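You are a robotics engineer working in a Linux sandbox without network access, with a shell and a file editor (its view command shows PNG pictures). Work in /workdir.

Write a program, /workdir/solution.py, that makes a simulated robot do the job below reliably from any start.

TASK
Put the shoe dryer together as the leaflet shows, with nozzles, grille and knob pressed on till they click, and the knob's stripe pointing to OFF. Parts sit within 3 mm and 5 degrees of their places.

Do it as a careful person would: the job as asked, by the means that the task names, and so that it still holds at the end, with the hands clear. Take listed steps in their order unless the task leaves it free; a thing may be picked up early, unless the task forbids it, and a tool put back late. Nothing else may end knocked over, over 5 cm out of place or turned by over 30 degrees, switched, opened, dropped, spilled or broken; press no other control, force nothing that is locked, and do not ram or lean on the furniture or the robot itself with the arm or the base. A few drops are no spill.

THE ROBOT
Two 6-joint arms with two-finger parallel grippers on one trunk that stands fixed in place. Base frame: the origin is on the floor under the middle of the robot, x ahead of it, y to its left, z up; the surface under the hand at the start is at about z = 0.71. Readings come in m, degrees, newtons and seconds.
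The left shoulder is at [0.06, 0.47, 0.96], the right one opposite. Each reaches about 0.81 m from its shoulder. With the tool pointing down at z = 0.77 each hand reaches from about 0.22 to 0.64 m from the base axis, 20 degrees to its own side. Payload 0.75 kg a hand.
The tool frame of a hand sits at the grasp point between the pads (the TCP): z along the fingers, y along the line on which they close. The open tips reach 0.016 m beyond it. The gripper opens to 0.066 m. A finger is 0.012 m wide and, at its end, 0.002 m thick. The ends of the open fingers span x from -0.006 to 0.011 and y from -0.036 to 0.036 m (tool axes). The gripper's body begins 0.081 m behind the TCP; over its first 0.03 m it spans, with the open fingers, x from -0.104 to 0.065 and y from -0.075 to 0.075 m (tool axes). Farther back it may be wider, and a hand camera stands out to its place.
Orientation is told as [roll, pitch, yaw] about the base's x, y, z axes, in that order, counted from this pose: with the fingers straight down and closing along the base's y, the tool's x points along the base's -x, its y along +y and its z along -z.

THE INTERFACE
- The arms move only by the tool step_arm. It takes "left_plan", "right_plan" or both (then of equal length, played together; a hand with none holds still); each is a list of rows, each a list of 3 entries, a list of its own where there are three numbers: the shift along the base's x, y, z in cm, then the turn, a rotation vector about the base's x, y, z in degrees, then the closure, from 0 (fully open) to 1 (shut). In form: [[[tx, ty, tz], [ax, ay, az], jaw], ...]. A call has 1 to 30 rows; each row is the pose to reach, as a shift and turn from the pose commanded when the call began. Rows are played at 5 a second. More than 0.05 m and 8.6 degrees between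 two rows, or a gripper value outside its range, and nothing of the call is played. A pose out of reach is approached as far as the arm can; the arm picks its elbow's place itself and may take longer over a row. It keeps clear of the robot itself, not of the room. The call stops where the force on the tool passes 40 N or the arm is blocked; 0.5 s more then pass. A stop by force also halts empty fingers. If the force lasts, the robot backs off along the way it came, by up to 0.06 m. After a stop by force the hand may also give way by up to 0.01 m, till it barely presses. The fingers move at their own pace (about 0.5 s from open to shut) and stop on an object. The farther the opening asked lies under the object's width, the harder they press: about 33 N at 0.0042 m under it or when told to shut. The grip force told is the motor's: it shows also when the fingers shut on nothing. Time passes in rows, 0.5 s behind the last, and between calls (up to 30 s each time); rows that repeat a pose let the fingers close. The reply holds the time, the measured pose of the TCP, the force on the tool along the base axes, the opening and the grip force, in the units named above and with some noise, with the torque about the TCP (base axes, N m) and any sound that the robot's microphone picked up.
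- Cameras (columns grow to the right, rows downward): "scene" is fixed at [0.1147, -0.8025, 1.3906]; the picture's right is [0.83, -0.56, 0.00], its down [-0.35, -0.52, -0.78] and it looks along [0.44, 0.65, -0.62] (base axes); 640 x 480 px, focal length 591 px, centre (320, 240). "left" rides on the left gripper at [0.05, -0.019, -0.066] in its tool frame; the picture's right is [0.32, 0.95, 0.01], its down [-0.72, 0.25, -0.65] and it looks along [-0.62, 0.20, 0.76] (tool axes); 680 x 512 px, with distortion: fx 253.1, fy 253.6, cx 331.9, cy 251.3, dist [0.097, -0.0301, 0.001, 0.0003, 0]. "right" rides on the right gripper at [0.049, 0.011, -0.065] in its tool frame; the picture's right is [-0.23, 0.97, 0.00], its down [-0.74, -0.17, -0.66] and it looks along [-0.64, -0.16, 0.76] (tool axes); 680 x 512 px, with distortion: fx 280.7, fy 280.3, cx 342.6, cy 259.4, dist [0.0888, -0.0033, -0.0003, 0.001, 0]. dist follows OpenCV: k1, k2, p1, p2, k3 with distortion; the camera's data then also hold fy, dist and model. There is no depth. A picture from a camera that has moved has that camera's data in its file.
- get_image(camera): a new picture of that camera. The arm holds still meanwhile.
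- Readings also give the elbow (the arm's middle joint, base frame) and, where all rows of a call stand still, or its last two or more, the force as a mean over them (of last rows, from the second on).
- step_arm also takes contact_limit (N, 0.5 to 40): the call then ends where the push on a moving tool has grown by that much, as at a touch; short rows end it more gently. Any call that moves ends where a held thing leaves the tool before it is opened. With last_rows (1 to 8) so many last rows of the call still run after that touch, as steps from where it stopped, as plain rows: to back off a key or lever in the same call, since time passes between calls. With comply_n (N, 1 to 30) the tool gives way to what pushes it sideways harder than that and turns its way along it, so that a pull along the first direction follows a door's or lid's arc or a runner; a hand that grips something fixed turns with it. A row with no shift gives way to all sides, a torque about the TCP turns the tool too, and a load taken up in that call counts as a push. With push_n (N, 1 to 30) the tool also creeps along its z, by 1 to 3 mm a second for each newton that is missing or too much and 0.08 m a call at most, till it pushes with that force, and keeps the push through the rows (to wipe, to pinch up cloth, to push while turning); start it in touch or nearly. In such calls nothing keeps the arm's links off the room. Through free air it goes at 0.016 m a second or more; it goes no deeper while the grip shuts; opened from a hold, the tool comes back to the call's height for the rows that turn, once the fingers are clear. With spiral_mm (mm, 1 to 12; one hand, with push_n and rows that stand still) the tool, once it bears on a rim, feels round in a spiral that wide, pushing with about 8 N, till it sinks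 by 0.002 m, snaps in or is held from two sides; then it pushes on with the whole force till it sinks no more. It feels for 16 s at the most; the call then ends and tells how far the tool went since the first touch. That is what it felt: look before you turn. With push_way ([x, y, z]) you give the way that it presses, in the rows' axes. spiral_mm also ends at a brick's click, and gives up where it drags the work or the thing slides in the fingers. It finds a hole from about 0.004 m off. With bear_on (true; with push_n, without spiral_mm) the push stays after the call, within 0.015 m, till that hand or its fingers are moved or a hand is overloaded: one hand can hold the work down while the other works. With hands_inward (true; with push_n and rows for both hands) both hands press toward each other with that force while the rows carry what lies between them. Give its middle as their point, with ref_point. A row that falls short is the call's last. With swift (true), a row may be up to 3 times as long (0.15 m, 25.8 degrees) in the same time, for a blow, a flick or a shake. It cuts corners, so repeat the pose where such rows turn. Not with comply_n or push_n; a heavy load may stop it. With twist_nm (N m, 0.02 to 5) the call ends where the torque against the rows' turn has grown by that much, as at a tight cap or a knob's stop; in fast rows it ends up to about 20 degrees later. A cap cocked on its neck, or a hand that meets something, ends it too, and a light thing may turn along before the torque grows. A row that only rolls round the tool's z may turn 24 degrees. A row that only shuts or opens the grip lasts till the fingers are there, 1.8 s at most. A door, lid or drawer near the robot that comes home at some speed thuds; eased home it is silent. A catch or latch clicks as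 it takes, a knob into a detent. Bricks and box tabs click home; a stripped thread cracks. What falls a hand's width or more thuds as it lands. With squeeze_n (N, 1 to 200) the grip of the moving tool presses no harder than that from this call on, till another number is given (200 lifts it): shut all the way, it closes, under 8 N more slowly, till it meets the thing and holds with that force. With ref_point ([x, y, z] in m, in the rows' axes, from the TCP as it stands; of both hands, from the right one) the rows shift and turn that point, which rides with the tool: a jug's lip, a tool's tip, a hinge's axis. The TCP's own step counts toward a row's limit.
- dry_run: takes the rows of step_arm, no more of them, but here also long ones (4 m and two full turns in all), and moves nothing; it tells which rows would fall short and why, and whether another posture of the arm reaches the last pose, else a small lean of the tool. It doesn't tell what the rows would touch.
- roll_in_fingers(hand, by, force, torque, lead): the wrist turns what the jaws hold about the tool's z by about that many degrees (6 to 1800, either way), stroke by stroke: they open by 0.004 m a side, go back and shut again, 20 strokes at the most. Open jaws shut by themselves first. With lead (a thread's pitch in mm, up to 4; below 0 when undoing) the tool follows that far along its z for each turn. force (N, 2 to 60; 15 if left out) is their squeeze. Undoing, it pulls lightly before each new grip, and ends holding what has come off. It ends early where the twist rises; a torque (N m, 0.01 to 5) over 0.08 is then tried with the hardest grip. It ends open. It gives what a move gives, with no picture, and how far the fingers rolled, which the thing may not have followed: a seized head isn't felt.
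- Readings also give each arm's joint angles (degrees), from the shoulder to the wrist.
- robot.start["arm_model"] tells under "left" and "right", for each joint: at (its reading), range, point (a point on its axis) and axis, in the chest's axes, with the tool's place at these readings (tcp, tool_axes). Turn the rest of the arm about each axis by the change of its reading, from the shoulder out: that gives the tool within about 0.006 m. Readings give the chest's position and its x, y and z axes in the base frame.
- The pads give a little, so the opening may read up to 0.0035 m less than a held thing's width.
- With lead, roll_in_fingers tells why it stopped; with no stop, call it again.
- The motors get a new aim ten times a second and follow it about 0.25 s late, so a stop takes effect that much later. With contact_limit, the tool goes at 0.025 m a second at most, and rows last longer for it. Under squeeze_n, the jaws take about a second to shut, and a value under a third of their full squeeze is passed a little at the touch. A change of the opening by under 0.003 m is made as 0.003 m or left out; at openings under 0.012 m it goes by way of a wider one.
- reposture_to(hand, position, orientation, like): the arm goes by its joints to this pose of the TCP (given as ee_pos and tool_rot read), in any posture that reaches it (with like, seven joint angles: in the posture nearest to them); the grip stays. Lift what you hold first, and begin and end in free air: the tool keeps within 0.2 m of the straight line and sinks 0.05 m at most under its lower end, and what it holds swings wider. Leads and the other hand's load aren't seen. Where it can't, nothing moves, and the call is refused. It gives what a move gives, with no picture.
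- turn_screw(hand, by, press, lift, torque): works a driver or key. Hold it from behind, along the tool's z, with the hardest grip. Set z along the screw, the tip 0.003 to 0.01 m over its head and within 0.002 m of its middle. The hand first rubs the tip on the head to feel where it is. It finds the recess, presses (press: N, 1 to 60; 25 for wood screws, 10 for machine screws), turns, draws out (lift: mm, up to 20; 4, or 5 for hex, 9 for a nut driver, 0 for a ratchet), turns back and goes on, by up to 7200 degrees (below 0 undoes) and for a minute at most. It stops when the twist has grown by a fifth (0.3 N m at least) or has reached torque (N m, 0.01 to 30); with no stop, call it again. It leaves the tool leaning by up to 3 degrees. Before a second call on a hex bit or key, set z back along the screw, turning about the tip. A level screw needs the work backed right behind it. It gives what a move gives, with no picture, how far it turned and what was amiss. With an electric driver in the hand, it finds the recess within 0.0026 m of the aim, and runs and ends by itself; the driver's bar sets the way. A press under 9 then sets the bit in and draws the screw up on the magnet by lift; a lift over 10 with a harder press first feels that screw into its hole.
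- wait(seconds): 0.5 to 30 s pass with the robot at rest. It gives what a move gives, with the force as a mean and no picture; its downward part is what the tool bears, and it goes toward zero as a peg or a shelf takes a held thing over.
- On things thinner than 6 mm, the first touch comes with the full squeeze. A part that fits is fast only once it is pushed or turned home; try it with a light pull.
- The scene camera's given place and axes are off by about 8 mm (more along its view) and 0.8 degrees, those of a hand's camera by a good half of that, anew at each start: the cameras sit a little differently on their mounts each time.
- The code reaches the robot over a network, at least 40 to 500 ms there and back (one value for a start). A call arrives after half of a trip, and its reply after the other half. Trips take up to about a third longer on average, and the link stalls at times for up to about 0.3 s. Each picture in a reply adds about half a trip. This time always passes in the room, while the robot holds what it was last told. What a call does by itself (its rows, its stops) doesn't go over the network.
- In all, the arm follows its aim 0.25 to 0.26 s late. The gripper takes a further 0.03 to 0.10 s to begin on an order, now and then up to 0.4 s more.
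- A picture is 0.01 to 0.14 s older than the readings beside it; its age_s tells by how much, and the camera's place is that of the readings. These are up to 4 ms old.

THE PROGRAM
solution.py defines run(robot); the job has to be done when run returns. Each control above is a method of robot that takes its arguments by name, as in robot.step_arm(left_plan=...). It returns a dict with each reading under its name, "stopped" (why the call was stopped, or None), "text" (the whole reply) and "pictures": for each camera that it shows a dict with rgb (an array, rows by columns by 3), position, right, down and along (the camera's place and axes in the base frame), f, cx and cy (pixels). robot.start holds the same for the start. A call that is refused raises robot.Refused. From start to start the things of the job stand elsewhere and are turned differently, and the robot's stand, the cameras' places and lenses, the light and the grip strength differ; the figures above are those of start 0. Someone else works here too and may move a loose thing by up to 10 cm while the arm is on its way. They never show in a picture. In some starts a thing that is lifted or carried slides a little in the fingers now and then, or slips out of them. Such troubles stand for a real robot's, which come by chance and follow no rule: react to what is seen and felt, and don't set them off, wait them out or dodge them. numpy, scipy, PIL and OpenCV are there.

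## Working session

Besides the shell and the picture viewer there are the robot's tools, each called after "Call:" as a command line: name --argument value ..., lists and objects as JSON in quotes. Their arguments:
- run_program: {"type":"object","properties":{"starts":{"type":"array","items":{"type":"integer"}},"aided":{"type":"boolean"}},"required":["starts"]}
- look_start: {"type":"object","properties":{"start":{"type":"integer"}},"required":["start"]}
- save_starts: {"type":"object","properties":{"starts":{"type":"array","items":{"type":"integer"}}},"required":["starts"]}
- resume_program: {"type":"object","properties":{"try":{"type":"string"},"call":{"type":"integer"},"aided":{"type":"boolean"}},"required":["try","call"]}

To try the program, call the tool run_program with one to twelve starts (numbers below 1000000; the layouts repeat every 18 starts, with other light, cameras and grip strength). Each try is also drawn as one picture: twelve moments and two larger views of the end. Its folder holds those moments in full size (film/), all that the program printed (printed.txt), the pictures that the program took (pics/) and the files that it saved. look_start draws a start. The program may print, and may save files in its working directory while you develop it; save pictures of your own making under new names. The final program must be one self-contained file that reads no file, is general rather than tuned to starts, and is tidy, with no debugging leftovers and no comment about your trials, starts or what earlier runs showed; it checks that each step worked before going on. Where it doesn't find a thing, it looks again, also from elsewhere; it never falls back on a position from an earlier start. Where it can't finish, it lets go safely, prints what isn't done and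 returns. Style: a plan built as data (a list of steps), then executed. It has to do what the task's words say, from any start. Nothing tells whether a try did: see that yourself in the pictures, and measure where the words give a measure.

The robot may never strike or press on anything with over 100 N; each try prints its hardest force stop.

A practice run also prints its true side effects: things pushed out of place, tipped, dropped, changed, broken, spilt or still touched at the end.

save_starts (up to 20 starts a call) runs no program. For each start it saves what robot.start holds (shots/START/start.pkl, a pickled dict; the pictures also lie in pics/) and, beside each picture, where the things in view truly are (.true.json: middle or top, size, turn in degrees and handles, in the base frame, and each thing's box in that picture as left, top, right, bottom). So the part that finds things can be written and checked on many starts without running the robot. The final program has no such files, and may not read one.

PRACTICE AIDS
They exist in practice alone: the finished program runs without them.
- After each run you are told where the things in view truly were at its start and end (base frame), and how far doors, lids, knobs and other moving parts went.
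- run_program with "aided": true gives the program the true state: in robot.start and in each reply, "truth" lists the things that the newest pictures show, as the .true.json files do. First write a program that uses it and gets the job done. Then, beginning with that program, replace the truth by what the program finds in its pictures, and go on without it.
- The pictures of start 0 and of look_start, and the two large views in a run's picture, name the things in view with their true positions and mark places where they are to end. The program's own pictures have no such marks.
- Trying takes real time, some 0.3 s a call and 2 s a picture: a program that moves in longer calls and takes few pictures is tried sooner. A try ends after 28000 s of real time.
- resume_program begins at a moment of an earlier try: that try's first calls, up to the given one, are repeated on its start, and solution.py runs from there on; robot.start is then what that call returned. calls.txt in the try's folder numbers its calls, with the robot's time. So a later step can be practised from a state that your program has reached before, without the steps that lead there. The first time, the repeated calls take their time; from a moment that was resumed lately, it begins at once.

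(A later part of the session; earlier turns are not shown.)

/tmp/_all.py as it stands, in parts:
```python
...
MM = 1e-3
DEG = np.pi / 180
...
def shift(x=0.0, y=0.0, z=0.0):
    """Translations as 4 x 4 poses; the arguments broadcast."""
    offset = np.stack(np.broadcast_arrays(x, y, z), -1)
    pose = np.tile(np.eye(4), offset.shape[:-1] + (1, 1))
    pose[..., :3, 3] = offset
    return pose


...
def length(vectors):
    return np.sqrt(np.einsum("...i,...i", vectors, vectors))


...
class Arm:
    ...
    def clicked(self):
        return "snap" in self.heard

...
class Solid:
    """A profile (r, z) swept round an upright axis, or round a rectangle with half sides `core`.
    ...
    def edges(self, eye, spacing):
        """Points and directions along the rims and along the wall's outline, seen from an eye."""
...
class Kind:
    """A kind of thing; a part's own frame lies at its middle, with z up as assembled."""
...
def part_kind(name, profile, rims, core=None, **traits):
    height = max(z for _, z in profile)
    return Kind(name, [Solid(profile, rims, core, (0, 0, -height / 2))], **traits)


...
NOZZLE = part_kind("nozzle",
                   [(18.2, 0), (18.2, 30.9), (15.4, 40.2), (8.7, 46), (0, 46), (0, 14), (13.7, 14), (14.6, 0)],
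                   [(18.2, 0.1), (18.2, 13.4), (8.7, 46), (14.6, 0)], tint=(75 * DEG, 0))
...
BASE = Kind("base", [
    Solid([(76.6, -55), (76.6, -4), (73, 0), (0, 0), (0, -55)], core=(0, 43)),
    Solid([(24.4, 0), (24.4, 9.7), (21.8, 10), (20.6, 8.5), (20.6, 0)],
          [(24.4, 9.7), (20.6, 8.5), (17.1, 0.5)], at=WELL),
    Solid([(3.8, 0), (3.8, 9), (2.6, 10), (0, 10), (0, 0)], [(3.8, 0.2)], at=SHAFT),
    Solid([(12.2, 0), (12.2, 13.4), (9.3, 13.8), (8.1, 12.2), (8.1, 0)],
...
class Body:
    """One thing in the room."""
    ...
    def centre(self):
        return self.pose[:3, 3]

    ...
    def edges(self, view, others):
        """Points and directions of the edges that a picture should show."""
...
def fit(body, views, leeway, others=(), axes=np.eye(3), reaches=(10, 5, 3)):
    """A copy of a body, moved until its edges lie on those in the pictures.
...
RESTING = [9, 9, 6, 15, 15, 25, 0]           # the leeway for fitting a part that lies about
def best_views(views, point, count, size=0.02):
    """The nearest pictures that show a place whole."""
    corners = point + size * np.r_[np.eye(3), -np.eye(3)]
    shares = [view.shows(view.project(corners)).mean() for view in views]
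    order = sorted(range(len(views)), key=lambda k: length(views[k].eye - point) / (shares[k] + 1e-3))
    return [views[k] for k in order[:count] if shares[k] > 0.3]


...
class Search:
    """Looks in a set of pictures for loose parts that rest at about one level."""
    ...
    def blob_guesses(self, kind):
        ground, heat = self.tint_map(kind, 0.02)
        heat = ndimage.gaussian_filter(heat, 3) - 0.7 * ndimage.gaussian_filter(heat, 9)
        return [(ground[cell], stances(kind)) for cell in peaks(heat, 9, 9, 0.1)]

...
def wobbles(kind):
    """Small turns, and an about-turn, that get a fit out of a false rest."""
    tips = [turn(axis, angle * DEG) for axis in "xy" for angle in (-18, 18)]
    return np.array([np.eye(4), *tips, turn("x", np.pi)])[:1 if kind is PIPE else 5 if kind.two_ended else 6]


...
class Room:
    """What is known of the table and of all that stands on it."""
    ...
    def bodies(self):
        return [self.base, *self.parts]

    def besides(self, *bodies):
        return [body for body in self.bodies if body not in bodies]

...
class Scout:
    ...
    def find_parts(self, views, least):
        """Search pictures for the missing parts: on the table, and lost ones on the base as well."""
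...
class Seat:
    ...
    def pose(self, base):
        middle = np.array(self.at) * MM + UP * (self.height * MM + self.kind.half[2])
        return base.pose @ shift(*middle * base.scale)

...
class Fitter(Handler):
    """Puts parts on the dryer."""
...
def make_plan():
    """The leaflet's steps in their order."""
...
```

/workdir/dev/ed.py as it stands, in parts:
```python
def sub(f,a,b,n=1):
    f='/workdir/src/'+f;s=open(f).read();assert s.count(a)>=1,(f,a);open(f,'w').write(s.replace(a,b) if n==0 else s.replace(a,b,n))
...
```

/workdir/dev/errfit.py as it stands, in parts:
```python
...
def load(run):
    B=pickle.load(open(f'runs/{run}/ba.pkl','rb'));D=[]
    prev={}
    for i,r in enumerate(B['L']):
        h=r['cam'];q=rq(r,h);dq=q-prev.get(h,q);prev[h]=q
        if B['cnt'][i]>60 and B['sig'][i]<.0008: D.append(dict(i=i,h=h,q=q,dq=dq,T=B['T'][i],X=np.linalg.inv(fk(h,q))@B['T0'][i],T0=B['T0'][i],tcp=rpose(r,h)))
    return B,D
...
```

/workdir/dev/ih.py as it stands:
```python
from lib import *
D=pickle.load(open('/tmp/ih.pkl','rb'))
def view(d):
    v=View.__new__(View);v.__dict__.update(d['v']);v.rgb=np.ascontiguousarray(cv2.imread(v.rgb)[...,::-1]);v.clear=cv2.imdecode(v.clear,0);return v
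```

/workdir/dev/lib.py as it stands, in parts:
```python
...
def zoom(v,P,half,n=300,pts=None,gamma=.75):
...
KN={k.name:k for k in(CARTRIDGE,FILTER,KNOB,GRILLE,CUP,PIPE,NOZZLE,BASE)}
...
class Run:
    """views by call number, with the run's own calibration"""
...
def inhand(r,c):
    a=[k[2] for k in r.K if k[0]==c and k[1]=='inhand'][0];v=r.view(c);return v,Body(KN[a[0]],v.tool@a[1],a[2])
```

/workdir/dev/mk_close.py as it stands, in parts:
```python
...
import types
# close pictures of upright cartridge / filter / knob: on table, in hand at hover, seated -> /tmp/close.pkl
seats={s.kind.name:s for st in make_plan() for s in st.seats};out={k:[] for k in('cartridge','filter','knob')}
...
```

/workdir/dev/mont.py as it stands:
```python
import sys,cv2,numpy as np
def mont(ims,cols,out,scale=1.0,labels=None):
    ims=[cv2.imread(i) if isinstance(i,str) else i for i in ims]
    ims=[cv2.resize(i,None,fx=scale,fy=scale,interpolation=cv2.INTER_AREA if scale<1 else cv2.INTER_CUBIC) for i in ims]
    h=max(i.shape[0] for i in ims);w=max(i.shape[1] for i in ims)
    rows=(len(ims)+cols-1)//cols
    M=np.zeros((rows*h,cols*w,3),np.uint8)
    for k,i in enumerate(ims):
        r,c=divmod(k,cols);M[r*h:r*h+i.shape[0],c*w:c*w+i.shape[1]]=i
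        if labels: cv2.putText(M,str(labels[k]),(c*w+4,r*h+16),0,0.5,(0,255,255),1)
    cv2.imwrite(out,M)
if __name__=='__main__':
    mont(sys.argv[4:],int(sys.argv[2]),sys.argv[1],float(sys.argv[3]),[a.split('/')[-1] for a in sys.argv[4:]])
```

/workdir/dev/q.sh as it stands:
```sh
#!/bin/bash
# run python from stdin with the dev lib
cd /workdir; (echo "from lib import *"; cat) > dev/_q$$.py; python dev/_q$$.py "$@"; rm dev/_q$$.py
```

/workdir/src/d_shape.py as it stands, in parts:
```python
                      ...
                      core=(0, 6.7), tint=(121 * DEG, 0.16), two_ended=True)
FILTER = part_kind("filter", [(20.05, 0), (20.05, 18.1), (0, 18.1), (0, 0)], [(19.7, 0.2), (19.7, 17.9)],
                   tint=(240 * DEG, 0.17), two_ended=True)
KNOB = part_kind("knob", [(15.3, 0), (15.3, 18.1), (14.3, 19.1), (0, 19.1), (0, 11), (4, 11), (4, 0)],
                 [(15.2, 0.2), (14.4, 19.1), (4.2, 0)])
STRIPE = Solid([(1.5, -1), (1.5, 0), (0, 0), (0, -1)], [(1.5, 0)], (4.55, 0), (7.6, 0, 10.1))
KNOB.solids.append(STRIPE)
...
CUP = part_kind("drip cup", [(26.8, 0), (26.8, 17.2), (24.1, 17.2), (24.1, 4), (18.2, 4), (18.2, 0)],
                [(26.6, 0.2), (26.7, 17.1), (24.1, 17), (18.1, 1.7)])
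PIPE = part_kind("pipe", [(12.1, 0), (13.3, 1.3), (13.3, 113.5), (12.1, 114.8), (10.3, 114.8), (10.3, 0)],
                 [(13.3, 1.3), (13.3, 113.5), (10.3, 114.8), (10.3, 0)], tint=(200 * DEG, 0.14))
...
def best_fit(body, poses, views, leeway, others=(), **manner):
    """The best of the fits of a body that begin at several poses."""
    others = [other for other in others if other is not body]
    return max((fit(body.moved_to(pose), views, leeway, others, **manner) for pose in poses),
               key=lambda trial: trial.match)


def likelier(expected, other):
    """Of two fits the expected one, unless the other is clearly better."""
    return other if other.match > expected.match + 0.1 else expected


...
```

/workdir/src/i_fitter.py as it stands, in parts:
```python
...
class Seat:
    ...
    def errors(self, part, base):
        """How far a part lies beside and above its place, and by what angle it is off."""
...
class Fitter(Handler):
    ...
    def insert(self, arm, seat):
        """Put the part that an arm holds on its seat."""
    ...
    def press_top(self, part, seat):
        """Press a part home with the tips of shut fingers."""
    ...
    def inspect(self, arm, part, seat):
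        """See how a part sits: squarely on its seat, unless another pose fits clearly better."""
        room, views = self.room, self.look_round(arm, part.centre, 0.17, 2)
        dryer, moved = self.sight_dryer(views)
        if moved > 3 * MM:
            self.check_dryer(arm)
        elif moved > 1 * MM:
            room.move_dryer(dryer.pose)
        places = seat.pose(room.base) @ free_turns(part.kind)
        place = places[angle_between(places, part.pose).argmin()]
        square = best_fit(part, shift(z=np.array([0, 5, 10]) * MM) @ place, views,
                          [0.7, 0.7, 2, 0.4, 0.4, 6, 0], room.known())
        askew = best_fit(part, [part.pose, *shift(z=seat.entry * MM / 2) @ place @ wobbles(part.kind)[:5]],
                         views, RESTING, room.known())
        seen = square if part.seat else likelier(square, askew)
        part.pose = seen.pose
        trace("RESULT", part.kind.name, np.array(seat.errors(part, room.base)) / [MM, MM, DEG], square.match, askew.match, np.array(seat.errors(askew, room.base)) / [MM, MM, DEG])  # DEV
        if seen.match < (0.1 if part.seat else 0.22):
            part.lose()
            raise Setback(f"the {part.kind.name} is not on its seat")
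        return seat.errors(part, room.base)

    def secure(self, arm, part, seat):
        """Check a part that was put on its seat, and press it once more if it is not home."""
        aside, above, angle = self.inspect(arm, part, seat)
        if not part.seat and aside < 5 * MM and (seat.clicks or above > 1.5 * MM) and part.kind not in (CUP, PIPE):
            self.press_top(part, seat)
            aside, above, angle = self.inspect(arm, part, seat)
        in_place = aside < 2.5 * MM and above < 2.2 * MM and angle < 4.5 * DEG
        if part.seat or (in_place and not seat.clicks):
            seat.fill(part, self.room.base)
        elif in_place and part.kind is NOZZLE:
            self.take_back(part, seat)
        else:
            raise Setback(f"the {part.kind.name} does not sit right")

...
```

View /tmp/a.png

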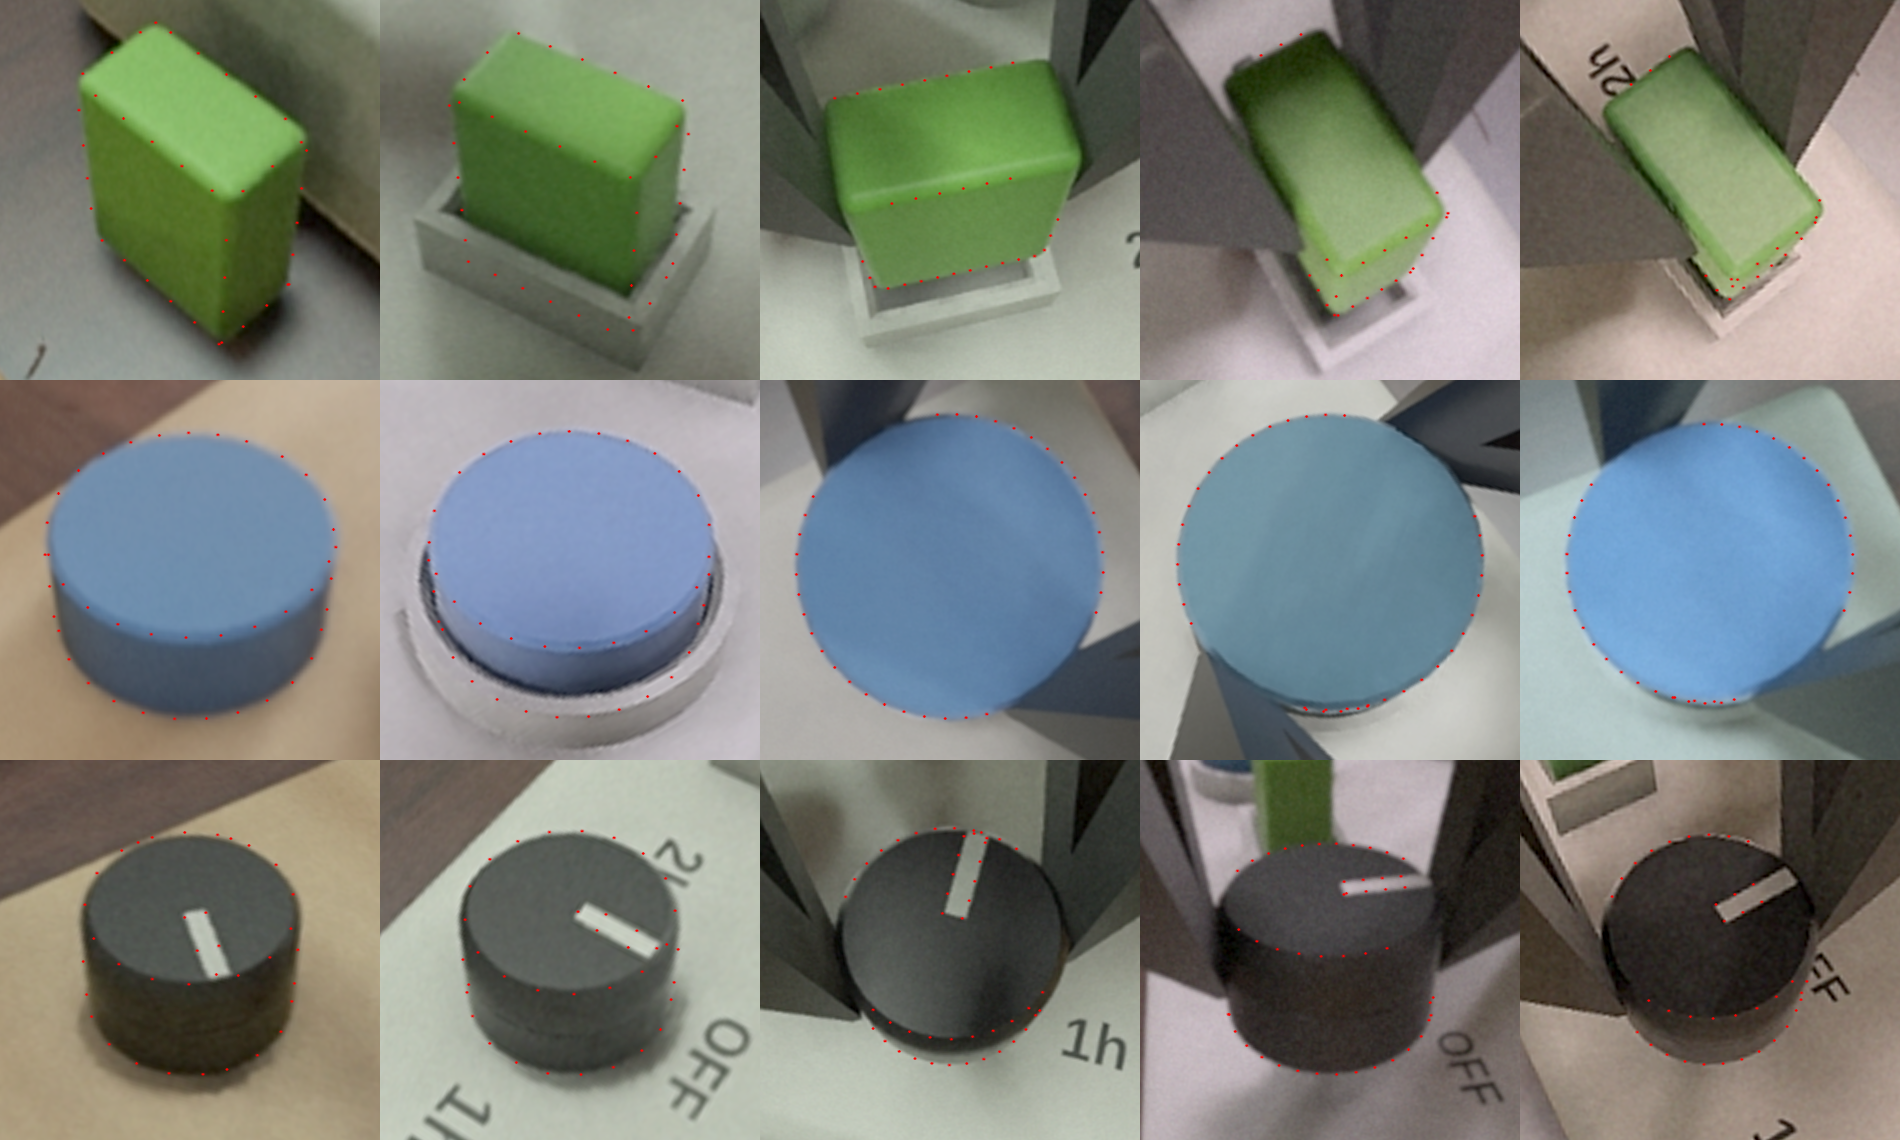

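```bash
cd /workdir/dev && cat > t_prof2.py <<'E'
from ih import *
C=pickle.load(open('/tmp/close.pkl','rb'));name=sys.argv[1];S=C[name]
for d in S: d['V']=[view({'v':v}) for v in d['V']];d['O']=[Body(Kind('b',[BASE.solids[{'filter':1,'knob':2,'cartridge':3}[name]]],is_part=False),d['base'],d['scale'])] if d['base'] is not None else []
class Big(Body):
    half=np.ones(3)
for d in S: d['O']=[Big(b.kind,b.pose,b.scale) for b in d['O']]
old=KN[name];import lib
def kind(p):
    if name=='filter':
        R,H,r,z=p;return part_kind(name,[(R,0),(R,H),(0,H),(0,0)],[(r,z),(r,H-z)],tint=old.tint,two_ended=True)
    if name=='cartridge':
        R,H,r,z,c=p;return part_kind(name,[(R,0),(R,H),(0,H),(0,0)],[(r,z),(r,H-z)],core=(0,c),tint=old.tint,two_ended=True)
    R,r0,z0,r1,z1,sw,sl,sx,sz=p
    k=part_kind(name,[(R,0),(R,18.1),(14.3,19.1),(0,19.1),(0,11),(4,11),(4,0)],[(r0,z0),(r1,z1),(4.2,0)])
    k.solids.append(Solid([(sw,-1),(sw,0),(0,0),(0,-1)],[(sw,0)],(sl,0),(sx,0,sz)));return k
p=np.array({'filter':[20.05,18.1,19.7,.2],'cartridge':[7.4,38.2,7.4,.3,6.7],'knob':[15.3,15.2,.2,14.4,19.1,1.5,4.55,7.6,10.1]}[name])
def fits(p,free):
    K=kind(p);return [fit(Body(K,d['pose'],d['scale']),d['V'],[1.5,1.5,1.5,*[4 if free else 1 if d['how']=='hand' else .1]*2,3,.01],d['O'],reaches=(5,3)) for d in S]
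def score(p): return np.mean([s.match for s in fits(p,0)])
def report(p):
    F,G=fits(p,1),fits(p,0)
    for how in('table','seat','hand'):
        print('  ',how,'tilt',np.percentile([np.arccos(min(1,abs(s.pose[2,2])))/DEG-(d.get('tilt') or 0) for s,d in zip(F,S) if d['how']==how],[10,50,90,100]),'gain',np.percentile([s.match-g.match for s,g,d in zip(F,G,S) if d['how']==how],[50,100]),'match',np.percentile([g.match for g,d in zip(G,S) if d['how']==how],[0,50]),'dz',np.median([(g.centre[2]-d['pose'][2,3])/MM for g,d in zip(G,S) if d['how']==how]).round(2))
best=score(p);print(name,best);report(p)
for step in (.4,.2,.2,.1):
    for k in range(len(p)):
        if k==1 and name!='knob': continue
        for s in (step,-step):
            moved=False
            while True:
                q=p.copy();q[k]+=s;m=score(q)
                if m<=best+2e-4: break
                p,best,moved=q,m,True
            if moved: break
    print(step,best,p,flush=True)
report(p)
E
(python t_prof2.py filter >/tmp/o1 2>&1; python t_prof2.py cartridge >>/tmp/o1 2>&1) & python t_prof2.py knob > /tmp/o2 2>&1; wait; cat /tmp/o1 /tmp/o2
```

```text
filter 0.5858115403584515
   table tilt [ 1.26  1.55  1.92  2.15] gain [ 0.03  0.06] match [ 0.46  0.60] dz 0.02
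   seat tilt [ 0.79  1.80  3.03  3.46] gain [ 0.02  0.08] match [ 0.44  0.53] dz 0.02
   hand tilt [-1.64 -0.63  1.64  3.01] gain [ 0.00  0.06] match [ 0.50  0.60] dz -0.02
0.4 0.634179660835498 [ 20.05  18.10  20.10   1.00]
0.2 0.6360275478726001 [ 20.05  18.10  20.10   0.80]
0.2 0.6360275478726001 [ 20.05  18.10  20.10   0.80]
0.1 0.6367145423092857 [ 20.15  18.10  20.10   0.80]
   table tilt [ 0.10  0.36  0.62  0.72] gain [ 0.00  0.02] match [ 0.59  0.67] dz -0.09
   seat tilt [ 0.34  0.76  2.86  4.12] gain [ 0.00  0.02] match [ 0.42  0.62] dz -0.18
   hand tilt [-0.81 -0.10  2.18  3.38] gain [ 0.00  0.11] match [ 0.45  0.63] dz -0.5
cartridge 0.5417570540753054
   table tilt [ 0.25  0.93  1.75  1.99] gain [ 0.02  0.12] match [ 0.44  0.56] dz -0.01
   seat tilt [ 0.57  1.03  2.20  2.65] gain [ 0.02  0.15] match [ 0.41  0.52] dz -0.02
   hand tilt [-0.46  0.54  2.78  3.32] gain [-0.00  0.04] match [ 0.43  0.54] dz -0.03
0.4 0.5417570540753054 [  7.40  38.20   7.40   0.30   6.70]
0.2 0.554210026381475 [  7.20  38.20   7.40   0.70   6.70]
0.2 0.554210026381475 [  7.20  38.20   7.40   0.70   6.70]
0.1 0.5558823577143559 [  7.20  38.20   7.40   0.70   6.60]
   table tilt [ 0.17  0.61  1.32  1.71] gain [ 0.01  0.08] match [ 0.54  0.60] dz 0.36
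   seat tilt [ 0.40  1.04  2.33  4.24] gain [ 0.02  0.14] match [ 0.43  0.53] dz 0.41
   hand tilt [-0.38  0.82  3.74  3.87] gain [ 0.00  0.04] match [ 0.45  0.54] dz 0.85
knob 0.6219924691119278
   table tilt [ 1.18  1.76  2.10  2.39] gain [ 0.02  0.06] match [ 0.40  0.58] dz -0.04
   seat tilt [ 1.22  1.64  1.94  2.47] gain [ 0.03  0.06] match [ 0.51  0.63] dz -0.04
   hand tilt [ 0.23  1.04  2.83  6.13] gain [ 0.00  0.03] match [ 0.47  0.67] dz -0.47
0.4 0.6588602218645419 [ 15.30  15.20   0.20  14.00  19.10   1.50   4.55   7.60  10.10]
0.2 0.6659627537132439 [ 15.30  15.20   0.40  14.00  19.10   1.50   4.55   7.80   9.90]
0.2 0.6659627537132439 [ 15.30  15.20   0.40  14.00  19.10   1.50   4.55   7.80   9.90]
0.1 0.6689802460758363 [ 15.20  15.10   0.30  13.90  19.10   1.50   4.55   7.80   9.90]
   table tilt [ 0.27  0.44  0.94  1.34] gain [ 0.00  0.02] match [ 0.43  0.70] dz 0.3
   seat tilt [ 0.16  0.46  0.89  1.32] gain [ 0.00  0.02] match [ 0.56  0.67] dz 0.19
   hand tilt [ 0.80  1.43  2.39  4.94] gain [ 0.01  0.05] match [ 0.54  0.67] dz 0.71
```

```bash
cd /workdir && python - <<'E'
import sys;sys.path.insert(0,'dev')
from ed import *
sub('d_shape.py','[(19.7, 0.2), (19.7, 17.9)]','[(20.1, 0.8), (20.1, 17.3)]')
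sub('d_shape.py','(14.3, 19.1), (0, 19.1)','(14, 19.1), (0, 19.1)')
sub('d_shape.py','[(15.2, 0.2), (14.4, 19.1), (4.2, 0)]','[(15.1, 0.3), (13.9, 19.1), (4.2, 0)]')
sub('d_shape.py','(7.6, 0, 10.1)','(7.8, 0, 9.9)')
sub('d_shape.py','def likelier(expected, other):','def likelier(expected, other, margin=0.1):')
sub('d_shape.py','expected.match + 0.1 else','expected.match + margin else')
sub('i_fitter.py','seen = square if part.seat else likelier(square, askew)','seen = likelier(square, askew, 0.04 if seat.clicks else 0.1)')
sub('i_fitter.py','''        """Check a part that was put on its seat, and press it once more if it is not home."""
        aside, above, angle = self.inspect(arm, part, seat)
        if not part.seat and aside < 5 * MM and (seat.clicks or above > 1.5 * MM) and part.kind not in (CUP, PIPE):
            self.press_top(part, seat)
            aside, above, angle = self.inspect(arm, part, seat)
''','''        """Check a part that was put on its seat, and press it again if it is proud, cocked or has not clicked."""
        aside, above, angle = self.inspect(arm, part, seat)
        for height, tilt in ((1.5 * MM, 2.2 * DEG), (2.2 * MM, 3.5 * DEG)):
            is_home = above < height and abs(part.pose[2, 2]) > np.cos(tilt) and (part.seat or not seat.clicks)
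            if is_home or aside > 5 * MM or part.kind in (CUP, PIPE):
                break
            self.press_top(part, seat)
            aside, above, angle = self.inspect(arm, part, seat)
''')
E
cat > dev/t_inspect.py <<'E'
from lib import *
seats=[s for st in make_plan() for s in st.seats]
NM={'filter':'air filter','grille':'filter grille','nozzle':'air nozzle','knob':'timer knob'}
for run in sys.argv[1:]:
    run=os.path.basename(run);r=Run(run);out=[]
    for l in open(f'/workdir/runs/{run}/log.txt'):
        w=l.split();c=int(w[0])
        if w[1]=='inhand': last=c
        if w[1]=='RESULT' and w[2] in NM:
            V=[r.view(i) for i in [i for i in r.pics if i<=c][-2:]];_,b=inhand(r,last)
            B=fit(r.base,V,[3,3,0,0,0,1,0]) if w[2]!='nozzle' else r.base
            seat=min([s for s in seats if s.kind is b.kind],key=lambda s:length(s.pose(B)[:2,3]-b.centre[:2]))
            place=seat.pose(B)
            if length(place[:2,3]-b.centre[:2])>.005: continue
            O=[B]+([Body(PIPE,s.pose(B),B.scale) for s in seats if s.kind is PIPE] if w[2]=='nozzle' else [])
            square=best_fit(b,shift(z=np.array([0,5,10])*MM)@place,V,[.7,.7,2,.4,.4,6,0],O)
            askew=best_fit(b,[place,*shift(z=seat.entry*MM/2)@place@wobbles(b.kind)[:5]],V,RESTING,O)
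            T=[t for t in r.R[c][2]['truth'] if t['name']==NM[w[2]]];t=min(T,key=lambda t:length(t['centre']-place[:3,3]))['tilt'] if T else -1
            print(run,c,w[2],'true',t,'sq %.2f gain %.2f'%(square.match,askew.match-square.match),'%.1f %.1f %.1f'%tuple(np.array(seat.errors(square,B))/[MM,MM,DEG]),'ask %.1f %.1f %.1f'%tuple(np.array(seat.errors(askew,B))/[MM,MM,DEG]),flush=True)
E
cd dev; python t_inspect.py ../runs/017_* > /tmp/o1 2>&1 & python t_inspect.py ../runs/014_* > /tmp/o2 2>&1; wait; cat /tmp/o1 /tmp/o2 | wc -l;  cat /tmp/o1 /tmp/o2 | awk '($5>=2 && $5<170) || $9>0.03 || $11>1.3 || $12>2'
```

```text
192
017_start67 196 knob true -1 sq 0.62 gain -0.04 0.1 0.2 2.4 ask 0.4 0.7 2.8
017_start67 200 knob true -1 sq 0.63 gain -0.01 0.0 0.4 2.7 ask 0.3 0.8 3.0
017_start68 142 filter true 0 sq 0.55 gain 0.04 0.9 0.1 0.0 ask 1.0 0.5 3.3
017_start68 535 nozzle true 5 sq 0.35 gain 0.09 0.4 1.5 0.1 ask 1.4 0.8 4.2
017_start70 192 knob true -1 sq 0.56 gain 0.01 0.9 1.3 2.8 ask 1.0 1.3 2.8
017_start70 196 knob true -1 sq 0.58 gain 0.01 0.7 1.1 2.7 ask 0.7 1.0 2.8
017_start70 590 nozzle true 3 sq 0.35 gain 0.18 0.7 0.5 0.4 ask 0.6 0.2 3.0
017_start70 697 nozzle true 1 sq 0.48 gain 0.04 0.2 -0.3 0.1 ask 0.3 -0.3 0.6
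017_start71 624 nozzle true 0 sq 0.41 gain 0.04 0.6 -0.2 0.1 ask 1.0 -0.7 1.1
017_start71 662 nozzle true 1 sq 0.50 gain 0.07 0.8 -0.3 0.4 ask 0.8 -0.3 1.5
017_start71 696 nozzle true 2 sq 0.47 gain 0.08 1.2 1.2 0.2 ask 1.1 0.5 2.6
014_start101 621 nozzle true 0 sq 0.44 gain 0.04 0.8 -0.1 0.1 ask 0.9 -0.1 0.4
014_start30 664 nozzle true 0 sq 0.42 gain 0.07 1.3 0.2 0.1 ask 1.5 -0.3 1.1
014_start38 564 nozzle true 0 sq 0.45 gain 0.04 1.0 1.1 0.1 ask 1.0 0.7 0.6
014_start50 557 nozzle true 3 sq 0.39 gain 0.09 1.1 2.6 0.1 ask 2.0 1.0 3.0
014_start53 660 nozzle true 4 sq 0.36 gain 0.19 0.8 2.3 0.4 ask 1.2 1.1 3.2
```

```bash
cd /workdir && cat src/e_find.py; cat dev/t_find2.py dev/t_lost.py dev/par.sh
```

```text
# ---------------------------------------------------------------- finding things

WORK_AREA = ((0.16, -0.68), (0.6, 1.32))     # corner and size
RESTING = [9, 9, 6, 15, 15, 25, 0]           # the leeway for fitting a part that lies about


def best_views(views, point, count, size=0.02):
    """The nearest pictures that show a place whole."""
    corners = point + size * np.r_[np.eye(3), -np.eye(3)]
    shares = [view.shows(view.project(corners)).mean() for view in views]
    order = sorted(range(len(views)), key=lambda k: length(views[k].eye - point) / (shares[k] + 1e-3))
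    return [views[k] for k in order[:count] if shares[k] > 0.3]


def overlay(views, ground, measure):
    """The mean over pictures of a measure taken on a level grid: what lies at that level adds up."""
    total, weight = 0, 0.1
    for view in views:
        plan, worth = view.from_above(ground)
        worth = cv2.erode(worth, np.ones((3, 3), "u1"))
        total, weight = total + worth * measure(view, plan.astype("f4")), weight + worth
    return total / weight


def peaks(heat, apart, count, least):
    cells = np.argwhere((heat == ndimage.maximum_filter(heat, apart)) & (heat > least))
    return sorted(map(tuple, cells), key=lambda cell: -heat[cell])[:count]


def bar_filter(heat, half, margin, heading):
    """The mean in a turned rectangle around each cell, less the mean in a margin round it; in cells."""
    reach = int(np.hypot(*half) + 1.5 * margin)
    x, y = np.mgrid[-reach:reach + 1, -reach:reach + 1]
    beyond = np.maximum(np.abs(x * np.cos(heading) + y * np.sin(heading)) - half[0],
                        np.abs(y * np.cos(heading) - x * np.sin(heading)) - half[1])
    inner = np.clip(0.5 - beyond, 0, 1)
    outer = np.clip(margin + 0.5 - beyond, 0, 1) - inner
    return cv2.filter2D(heat.astype("f4"), -1, inner / inner.sum() - outer / outer.sum(),
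                        borderType=cv2.BORDER_CONSTANT)


def base_guesses(views, table):
    """Poses at which a white block of the base's size stands, the likeliest first."""
    def whiteness(view, plan):
        glare = np.percentile(view.rgb[::8, ::8, 1], 97)
        return view.likeness(plan, None) * np.clip(3 * plan[..., 1] / glare - 1.2, 0, 1)

    step = 4 * MM
    ground = ground_grid(*WORK_AREA, step, table + 0.9 * DECK_HEIGHT)
    white = overlay(views, ground, whiteness)
    headings = np.arange(-90, 90, 3) * DEG
    heat = np.array([bar_filter(white, BASE.half[:2] / step, 6, heading) for heading in headings])
    places = [shift(*ground[cell][:2], table + DECK_HEIGHT) @ turn("z", headings[heat.argmax(0)[cell]])
              for cell in peaks(heat.max(0), 15, 2, 0.1)]
    offsets = sorted(itertools.product((0, -0.01, 0.01), repeat=2), key=np.linalg.norm)
    return [place @ shift(*offset) @ turn("z", half_turn)
            for offset in offsets for place in places for half_turn in (0, np.pi)]


def find_dryer(dryer, views, table, leeway):
    """The dryer, fitted to the place where the pictures show it."""
    for guess in base_guesses(views, table):
        seen = fit(dryer.moved_to(guess), best_views(views, guess[:3, 3], 10, 0.05) or views, leeway,
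                   reaches=(14, 9, 5, 3))
        if seen.match > 0.48:
            return seen
    raise Setback("the dryer's base was not found")


def edge_directions(view, plan):
    """Edges as complex numbers: their strength, and twice the direction across them."""
    smooth = cv2.GaussianBlur(plan, (0, 0), 0.7)
    slope = cv2.Sobel(smooth, -1, 0, 1) + 1j * cv2.Sobel(smooth, -1, 1, 0)
    doubled = (slope * slope) @ np.ones(3, "f4") / (8 * smooth[..., 1] + 320) ** 2
    return doubled / (np.abs(doubled) + 0.08 ** 2)


def stances(kind):
    """The ways in which a part can rest on the table."""
    upright = [np.eye(4)] if kind.two_ended else [np.eye(4), turn("x", np.pi)]
    headings = turn("z", np.arange(0, 180 if kind.two_ended else 360, 45) * DEG)
    if kind.is_round:
        return upright + [*(headings @ turn("y", np.pi / 2))]
    return [heading @ side for side in (np.eye(4), turn("x", np.pi / 2), turn("y", np.pi / 2))
            for heading in headings]


class Search:
    """Looks in a set of pictures for loose parts that rest at about one level."""

    def __init__(self, views, level, scale, area=WORK_AREA):
        self.views, self.level, self.scale, self.area = views, level, scale, area
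        self.edge_maps = []

    def tint_map(self, kind, height):
        ground = ground_grid(*self.area, 3 * MM, self.level + height)
        return ground, overlay(self.views, ground, lambda view, plan: view.likeness(plan, kind.tint))

    def blob_guesses(self, kind):
        ground, heat = self.tint_map(kind, 0.02)
        heat = ndimage.gaussian_filter(heat, 3) - 0.7 * ndimage.gaussian_filter(heat, 9)
        return [(ground[cell], stances(kind)) for cell in peaks(heat, 9, 9, 0.1)]

    def pipe_guesses(self):
        ground, low = self.tint_map(PIPE, 0.018)
        upright = np.minimum(low, self.tint_map(PIPE, 0.1)[1]) * self.tint_map(PIPE, 0.06)[1]
        headings = np.arange(0, 180, 7.5) * DEG
        lying = np.array([bar_filter(low, (19, 4.5), 3, heading) for heading in headings])
        return ([(ground[cell], [np.eye(4)]) for cell in peaks(ndimage.gaussian_filter(upright, 2.5), 9, 6, 0.1)]
                + [(ground[cell], [turn("z", headings[lying.argmax(0)[cell]]) @ turn("y", np.pi / 2)])
                   for cell in peaks(lying.max(0), 9, 6, 0.35)])

    def ring_guesses(self, kind):
        step = 1.5 * MM
        if not self.edge_maps:
            for height in (0.017, 0.022, 0.027):
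                ground = ground_grid(*self.area, step, self.level + height)
                self.edge_maps.append((ground, overlay(self.views, ground, edge_directions)))
        x, y = np.mgrid[-24:25, -24:25]
        ring = np.exp(-0.5 * (np.hypot(x, y) - kind.half[0] * self.scale / step) ** 2)
        ring = ring / ring.sum() * np.exp(2j * np.arctan2(y, x))
        heat = np.max([sum(cv2.filter2D(part(edges).astype("f4"), -1, part(ring).astype("f4"))
                           for part in (np.real, np.imag)) for _, edges in self.edge_maps], 0)
        return [(self.edge_maps[0][0][cell], stances(kind)[:2]) for cell in peaks(heat, 17, 12, 0.08)]

    def wheel_guesses(self, kind, rise):
        """Places where a ring stands on its edge, so high over the level."""
        def grey_edges(view, plan):
            return 3 + np.log(0.05 + np.abs(edge_directions(view, plan)) * cv2.blur(view.likeness(plan, None), (3, 3)))

        step, (radius, _, half), heat = 2 * MM, kind.half * self.scale, 0
        rests = turn("z", np.arange(0, 180, 10) * DEG) @ turn("y", np.pi / 2)
        for angle in np.linspace(-0.7, 1.4, 8):
            ground = ground_grid(*self.area, step, self.level + rise + radius * (1 + np.sin(angle)))
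            edges = np.exp(overlay(self.views, ground, grey_edges))
            edges -= ndimage.gaussian_filter(edges, 3)
            rims = to_world(rests, np.c_[np.zeros(4), CORNERS[:4] * (radius * np.cos(angle), half)])
            heat += np.array([sum(np.roll(edges, cells, (0, 1)) for cells in rim)
                              for rim in np.round(rims[..., :2] / step).astype(int)])
        return [(ground[cell], rests[heat.argmax(0)[cell]] @ turn("x", np.array([0, np.pi])))
                for cell in peaks(heat.max(0), 15, 4, 0)]

    def stripe_guesses(self):
        def brightness(_, plan):
            level = np.log(plan.min(-1) + 15)
            return level - cv2.morphologyEx(level, cv2.MORPH_OPEN, np.ones((6, 6), "u1"))

        guesses, headings = [], np.arange(0, 180, 15) * DEG
        for height in (0.019, 0.027):
            ground = ground_grid(*self.area, 1.5 * MM, self.level + height)
            bright = overlay(self.views, ground, brightness)
            heat = np.array([bar_filter(bright, (4.3, 1.2), 4, heading) for heading in headings])
            for cell, back in itertools.product(peaks(heat.max(0), 21, 3, 0.2), (0, np.pi)):
                rest = turn("z", headings[heat.argmax(0)[cell]] + back)
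                guesses.append((ground[cell] - STRIPE.at[0] * rest[:3, 0], [rest]))
        return guesses

    def candidates(self, kind, others, lost):
        """What may be parts of a kind apart from the others, each with the pictures that show it.

        Lost parts may also have fallen straight down, or onto their edge."""
        guesses = (self.pipe_guesses() if kind is PIPE else self.blob_guesses(kind) if kind.tint else
                   self.ring_guesses(kind) + (self.stripe_guesses() if kind is KNOB else []))
        guesses += [(np.r_[part.centre[:2], self.level + 0.02], [shift(*-part.centre) @ part.pose]) for part in lost]
        if lost and not kind.tint:
            guesses += self.wheel_guesses(kind, 0) + self.wheel_guesses(kind, BOARD)
        tried = []
        for place, rests in guesses:
            views = best_views(self.views, place, 7)
            if not views or any(other.kind.is_part and length(other.centre - place) < 0.02 for other in others):
                continue
            body = Body(kind, np.eye(4), self.scale)
            poses = [shift(*place[:2], self.level + 5 * MM + body.moved_to(rest).depth()) @ rest for rest in rests]
            body = best_fit(body, poses, views, RESTING, others)
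            if body.match > 0.25:
                tried.append((best_fit(body, body.pose @ wobbles(kind), views, RESTING, others), views))
        return tried


def surest(candidates, others, count, least):
    """Up to so many of the candidates, each in a place of its own and with a rating of at least so much."""
    found = []
    while candidates and len(found) < count:
        ratings = [rating(body, views, [*others, *found]) for body, views in candidates]
        trace("rated", candidates[0][0].kind.name, np.sort(ratings)[::-1][:3])  # DEV
        if max(ratings) < least:
            break
        found.append(candidates.pop(int(np.argmax(ratings)))[0])
    return found


def wobbles(kind):
    """Small turns, and an about-turn, that get a fit out of a false rest."""
    tips = [turn(axis, angle * DEG) for axis in "xy" for angle in (-18, 18)]
    return np.array([np.eye(4), *tips, turn("x", np.pi)])[:1 if kind is PIPE else 5 if kind.two_ended else 6]


def rating(body, views, others):
    """How surely a fitted body is there: by its edges and by the colours in its outline, in several pictures."""
    belt = to_world(body.pose, turn("z", np.arange(0, 360, 15) * DEG)[:, :3, 0] * (body.half - 0.5 * MM))
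    if any((other.distance(belt) < -0.7 * MM).mean() > 0.15
           or length(other.centre - body.centre) < 0.02 * other.kind.is_part for other in others):
        return 0.0
    shares = []
    for view in views:
        points = body.edges(view, others)[0]
        points = np.vstack([body.centre + (points - body.centre) * part for part in (0.4, 0.65, 0.9)])
        pixels = view.project(points)
        if body.kind is KNOB and (view.eye - body.centre) @ body.pose[:3, 2] > 0:
            stripe = to_world(body.pose, STRIPE.at + np.outer([-4, 0, 4], [MM, 0, 0]))
            gaps = length(np.cross(stripe[:, None] - view.eye, unit(points - view.eye)))
            pixels = pixels[gaps.min(0) > 4.5 * MM]
        if len(pixels) > 20:
            colours = sample(view.rgb, pixels)
            fitting = view.likeness(colours, body.kind.tint)
            if not body.kind.tint:
                fitting = 1 - 4 * fitting * (colours[:, 2] > 1.7 * np.percentile(colours[:, 2], 40) + 12)
            shares.append(fitting.mean())
    colouring = np.clip(np.percentile(shares or [0], 60) / 0.8, 0, 1)
    return body.match * colouring * min(1, len(shares) / 3) - 0.1 * body.doubts


from lib import *
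import lib
for run in sys.argv[1:]:
    run=os.path.basename(run);r=Run(run);V=[r.view(i) for i in r.pics[:32]];L=[]
    lib.trace=lambda *a: L.append(a)
    F=Fitter.__new__(Fitter);F.arms,F.room=list(r.arms.values()),Room(r.base);F.find_parts(V,.27)
    d=[min([length(p.centre-b.centre) for p in F.room.parts if p.kind is b.kind] or [1]) for b in r.bodies[1:]]
    last={a[1]:a[2] for a in L if a[0]=='rated'}
    print(run,len(F.room.parts),'%.1f'%(max(d)/MM),' '.join('%s %.2f/%.2f'%(k[:4],v[0],v[1] if len(v)>1 else 0) for k,v in last.items()))
from lib import *
import lib
lib.trace=lambda *a: print('  ',*a)
NM={'scent cartridge':CARTRIDGE,'air filter':FILTER,'filter grille':GRILLE,'drip cup':CUP}
for run,a,b,kind,P in (('016_start40',455,465,CUP,(.4487,-.07,.807)),('016_start40',466,542,CUP,(.4487,-.07,.807)),('016_start60',689,698,CUP,(.364,-.074,.8086)),('016_start62',323,333,CUP,(.589,-.1268,.845)),('016_start61',181,192,KNOB,(.4223,-.1361,.8132))):
    r=Run(run);V=r.views(a,b);room=Room(r.base);room.parts=r.bodies[1:];print(run,len(V))
    room.base.pose=fit(room.base,best_views(V,room.base.centre,5),[12,12,0,0,0,3,0],reaches=(20,14,9,5,3)).pose
    S=[s for st in make_plan() for s in st.seats]
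    T=[t for v in V for t in r.R[v.call][2]['truth']]
    room.parts.sort(key=lambda p:-min(length(p.centre-t['centre']) for t in T))
    for s in S:
        c=s.pose(room.base)[:3,3]
        if (s.kind is KNOB and kind is not KNOB) or (s.kind is FILTER) or any(NM.get(t['name']) is s.kind and length(c-t['centre'])<.012 for t in T): s.fill(room.loose(s.kind)[0],room.base)
    p=room.loose(kind)[0];p.pose=shift(*P);p.lost=True
    F=Fitter.__new__(Fitter);F.arms,F.room=list(r.arms.values()),room;t=time.time();F.find_parts(V,.42);print('  t',time.time()-t)
#!/bin/bash
# run a per-layout dev script on all 18 layouts, two at a time
export OMP_NUM_THREADS=1 OPENBLAS_NUM_THREADS=1; cd /workdir
python $1 0 1 2 3 4 5 6 7 8 > /tmp/a.txt 2>&1 & python $1 9 10 11 12 13 14 15 16 17 > /tmp/b.txt 2>&1; wait; cat /tmp/a.txt /tmp/b.txt
```

```bash
cd /workdir/dev && export OMP_NUM_THREADS=1 OPENBLAS_NUM_THREADS=1; sed -i 's/    d=\[min/    ang=max(np.arccos(min(1,(abs if b.kind.two_ended else float)(min([p for p in F.room.parts if p.kind is b.kind],key=lambda p:length(p.centre-b.centre)).pose[:3,2]@b.pose[:3,2])))\/DEG for b in r.bodies[1:]);print("%3d"%ang,end=" ")\n&/' t_find2.py; python t_find2.py ../runs/017_* > /tmp/o1 2>&1 & python t_find2.py ../runs/014_* > /tmp/o2 2>&1; wait; cat /tmp/o1 /tmp/o2
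```

```text
  1 017_start64 16 0.2 pipe 0.59/0.00 nozz 0.62/0.00 filt 0.68/0.00 cart 0.67/0.00 gril 0.81/0.50 drip 0.61/0.26 knob 0.69/0.68
  1 017_start65 16 0.4 pipe 0.56/0.00 nozz 0.55/0.00 filt 0.65/0.00 cart 0.71/0.00 gril 0.75/0.36 drip 0.58/0.00 knob 0.62/0.62
  2 017_start66 16 0.5 pipe 0.49/0.00 nozz 0.56/0.21 filt 0.74/0.00 cart 0.64/0.00 gril 0.79/0.42 drip 0.54/0.13 knob 0.67/0.27
130 017_start67 16 12.2 pipe 0.51/0.00 nozz 0.36/0.00 filt 0.72/0.00 cart 0.76/0.00 gril 0.77/0.51 drip 0.63/0.24 knob 0.62/0.62
  1 017_start68 16 0.4 pipe 0.51/0.00 nozz 0.55/0.28 filt 0.72/0.00 cart 0.57/0.00 gril 0.77/0.43 drip 0.60/0.26 knob 0.58/0.58
  1 017_start69 16 0.4 pipe 0.65/0.00 nozz 0.64/0.26 filt 0.72/0.00 cart 0.68/0.00 gril 0.77/0.42 drip 0.62/0.23 knob 0.75/0.75
  0 017_start70 16 0.3 pipe 0.60/0.00 nozz 0.57/0.23 filt 0.74/0.00 cart 0.63/0.00 gril 0.78/0.52 drip 0.72/0.21 knob 0.66/0.66
  1 017_start71 16 0.4 pipe 0.51/0.00 nozz 0.50/0.00 filt 0.66/0.00 cart 0.68/0.00 gril 0.73/0.48 drip 0.59/0.34 knob 0.65/0.65
  2 017_start72 16 0.3 pipe 0.68/0.00 nozz 0.54/0.32 filt 0.72/0.00 cart 0.67/0.00 gril 0.77/0.52 drip 0.64/0.37 knob 0.60/0.60
  1 017_start73 16 0.6 pipe 0.60/0.00 nozz 0.48/0.18 filt 0.78/0.00 cart 0.57/0.00 gril 0.82/0.45 drip 0.56/0.32 knob 0.63/0.29
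  1 017_start74 16 0.4 pipe 0.65/0.36 nozz 0.62/0.00 filt 0.67/0.00 cart 0.68/0.00 gril 0.82/0.47 drip 0.61/0.24 knob 0.64/0.64
  1 017_start75 16 0.5 pipe 0.65/0.00 nozz 0.47/0.00 filt 0.73/0.00 cart 0.74/0.08 gril 0.82/0.40 drip 0.53/0.23 knob 0.61/0.60
  1 014_start101 16 0.4 pipe 0.50/0.00 nozz 0.56/0.29 filt 0.64/0.00 cart 0.70/0.00 gril 0.76/0.35 drip 0.57/0.05 knob 0.60/0.60
  1 014_start102 16 0.2 pipe 0.58/0.00 nozz 0.58/0.30 filt 0.73/0.00 cart 0.71/0.04 gril 0.81/0.50 drip 0.68/0.37 knob 0.65/0.32
  1 014_start103 16 0.7 pipe 0.59/0.00 nozz 0.59/0.20 filt 0.71/0.00 cart 0.75/0.00 gril 0.74/0.44 drip 0.64/0.17 knob 0.64/0.64
  1 014_start22 16 0.6 pipe 0.66/0.00 nozz 0.44/0.27 filt 0.65/0.00 cart 0.47/0.00 gril 0.78/0.43 drip 0.49/0.17 knob 0.54/0.54
  1 014_start25 16 0.3 pipe 0.46/0.00 nozz 0.59/0.23 filt 0.67/0.00 cart 0.56/0.00 gril 0.82/0.51 drip 0.64/0.21 knob 0.73/0.73
  1 014_start30 16 0.5 pipe 0.54/0.00 nozz 0.54/0.18 filt 0.74/0.00 cart 0.67/0.23 gril 0.79/0.51 drip 0.70/0.21 knob 0.67/0.67
  2 014_start36 16 0.3 pipe 0.62/0.00 nozz 0.57/0.00 filt 0.68/0.00 cart 0.67/0.03 gril 0.76/0.60 drip 0.64/0.30 knob 0.65/0.63
103 014_start38 16 13.4 pipe 0.62/0.00 nozz 0.37/0.00 filt 0.67/0.00 cart 0.72/0.00 gril 0.72/0.45 drip 0.57/0.13 knob 0.73/0.73
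  1 014_start40 16 0.5 pipe 0.69/0.00 nozz 0.49/0.29 filt 0.67/0.00 cart 0.58/0.19 gril 0.81/0.46 drip 0.59/0.24 knob 0.62/0.62
  1 014_start46 16 0.5 pipe 0.64/0.00 nozz 0.62/0.19 filt 0.72/0.00 cart 0.70/0.13 gril 0.82/0.60 drip 0.71/0.19 knob 0.71/0.70
174 014_start50 16 0.6 pipe 0.61/0.00 nozz 0.58/0.27 filt 0.67/0.00 cart 0.63/0.00 gril 0.81/0.46 drip 0.63/0.27 knob 0.64/0.63
  1 014_start53 16 0.3 pipe 0.64/0.00 nozz 0.58/0.00 filt 0.68/0.00 cart 0.77/0.00 gril 0.80/0.60 drip 0.72/0.21 knob 0.64/0.64
```

```bash
cd /workdir && dev/q.sh <<'E'
import lib
ims=[]
for run in ('017_start67','014_start38','014_start50'):
    r=Run(run);V=[r.view(i) for i in r.pics[:32]]
    F=Fitter.__new__(Fitter);F.arms,F.room=list(r.arms.values()),Room(r.base);F.find_parts(V,.27)
    for b in r.bodies[1:]:
        p=min([p for p in F.room.parts if p.kind is b.kind],key=lambda p:length(p.centre-b.centre))
        if not b.kind.two_ended and p.pose[:3,2]@b.pose[:3,2]<.9:
            W=best_views(V,b.centre,7);O=F.room.besides(p)
            print(run,b.kind.name,'old',b.centre*1e3,b.pose[:3,2],fit(b,W,RESTING,O).match,'new',p.centre*1e3,p.pose[:3,2],p.match,'table',F.room.table)
            if b.kind is NOZZLE: print([g[0]*1e3 for g in Search(V,F.room.table,b.scale).blob_guesses(NOZZLE) if length(g[0]-b.centre)<.05])
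            ims.append(np.hstack([zoom(v,b.centre,.05,300,x.edges(v,[])[0]) for v in W[:3] for x in (b,p)]))
cv2.imwrite('/tmp/a.png',np.vstack(ims))
E
```

```text
017_start67 nozzle old [ 285.71 -377.80  720.73] [-0.72  0.70  0.01] 0.6080008621928471 new [ 290.27 -379.35  731.88] [ 0.58 -0.36  0.74] 0.35885360864907345 table 0.702861558754764
[array([ 277.00, -371.00,  722.86])]
014_start38 nozzle old [ 488.59 -222.41  734.34] [-0.12 -0.99 -0.01] 0.7034035488716526 new [ 489.14 -224.58  721.16] [ 0.11  0.23 -0.97] 0.37378952423640643 table 0.7176525093498852
[array([ 487.00, -233.00,  737.65])]
014_start50 knob old [ 288.15 -311.62  719.46] [-0.01  0.01  1.00] 0.6270558015480591 new [ 288.40 -311.86  718.93] [ 0.08 -0.06 -0.99] 0.6378552336393513 table 0.7108593653880071
```

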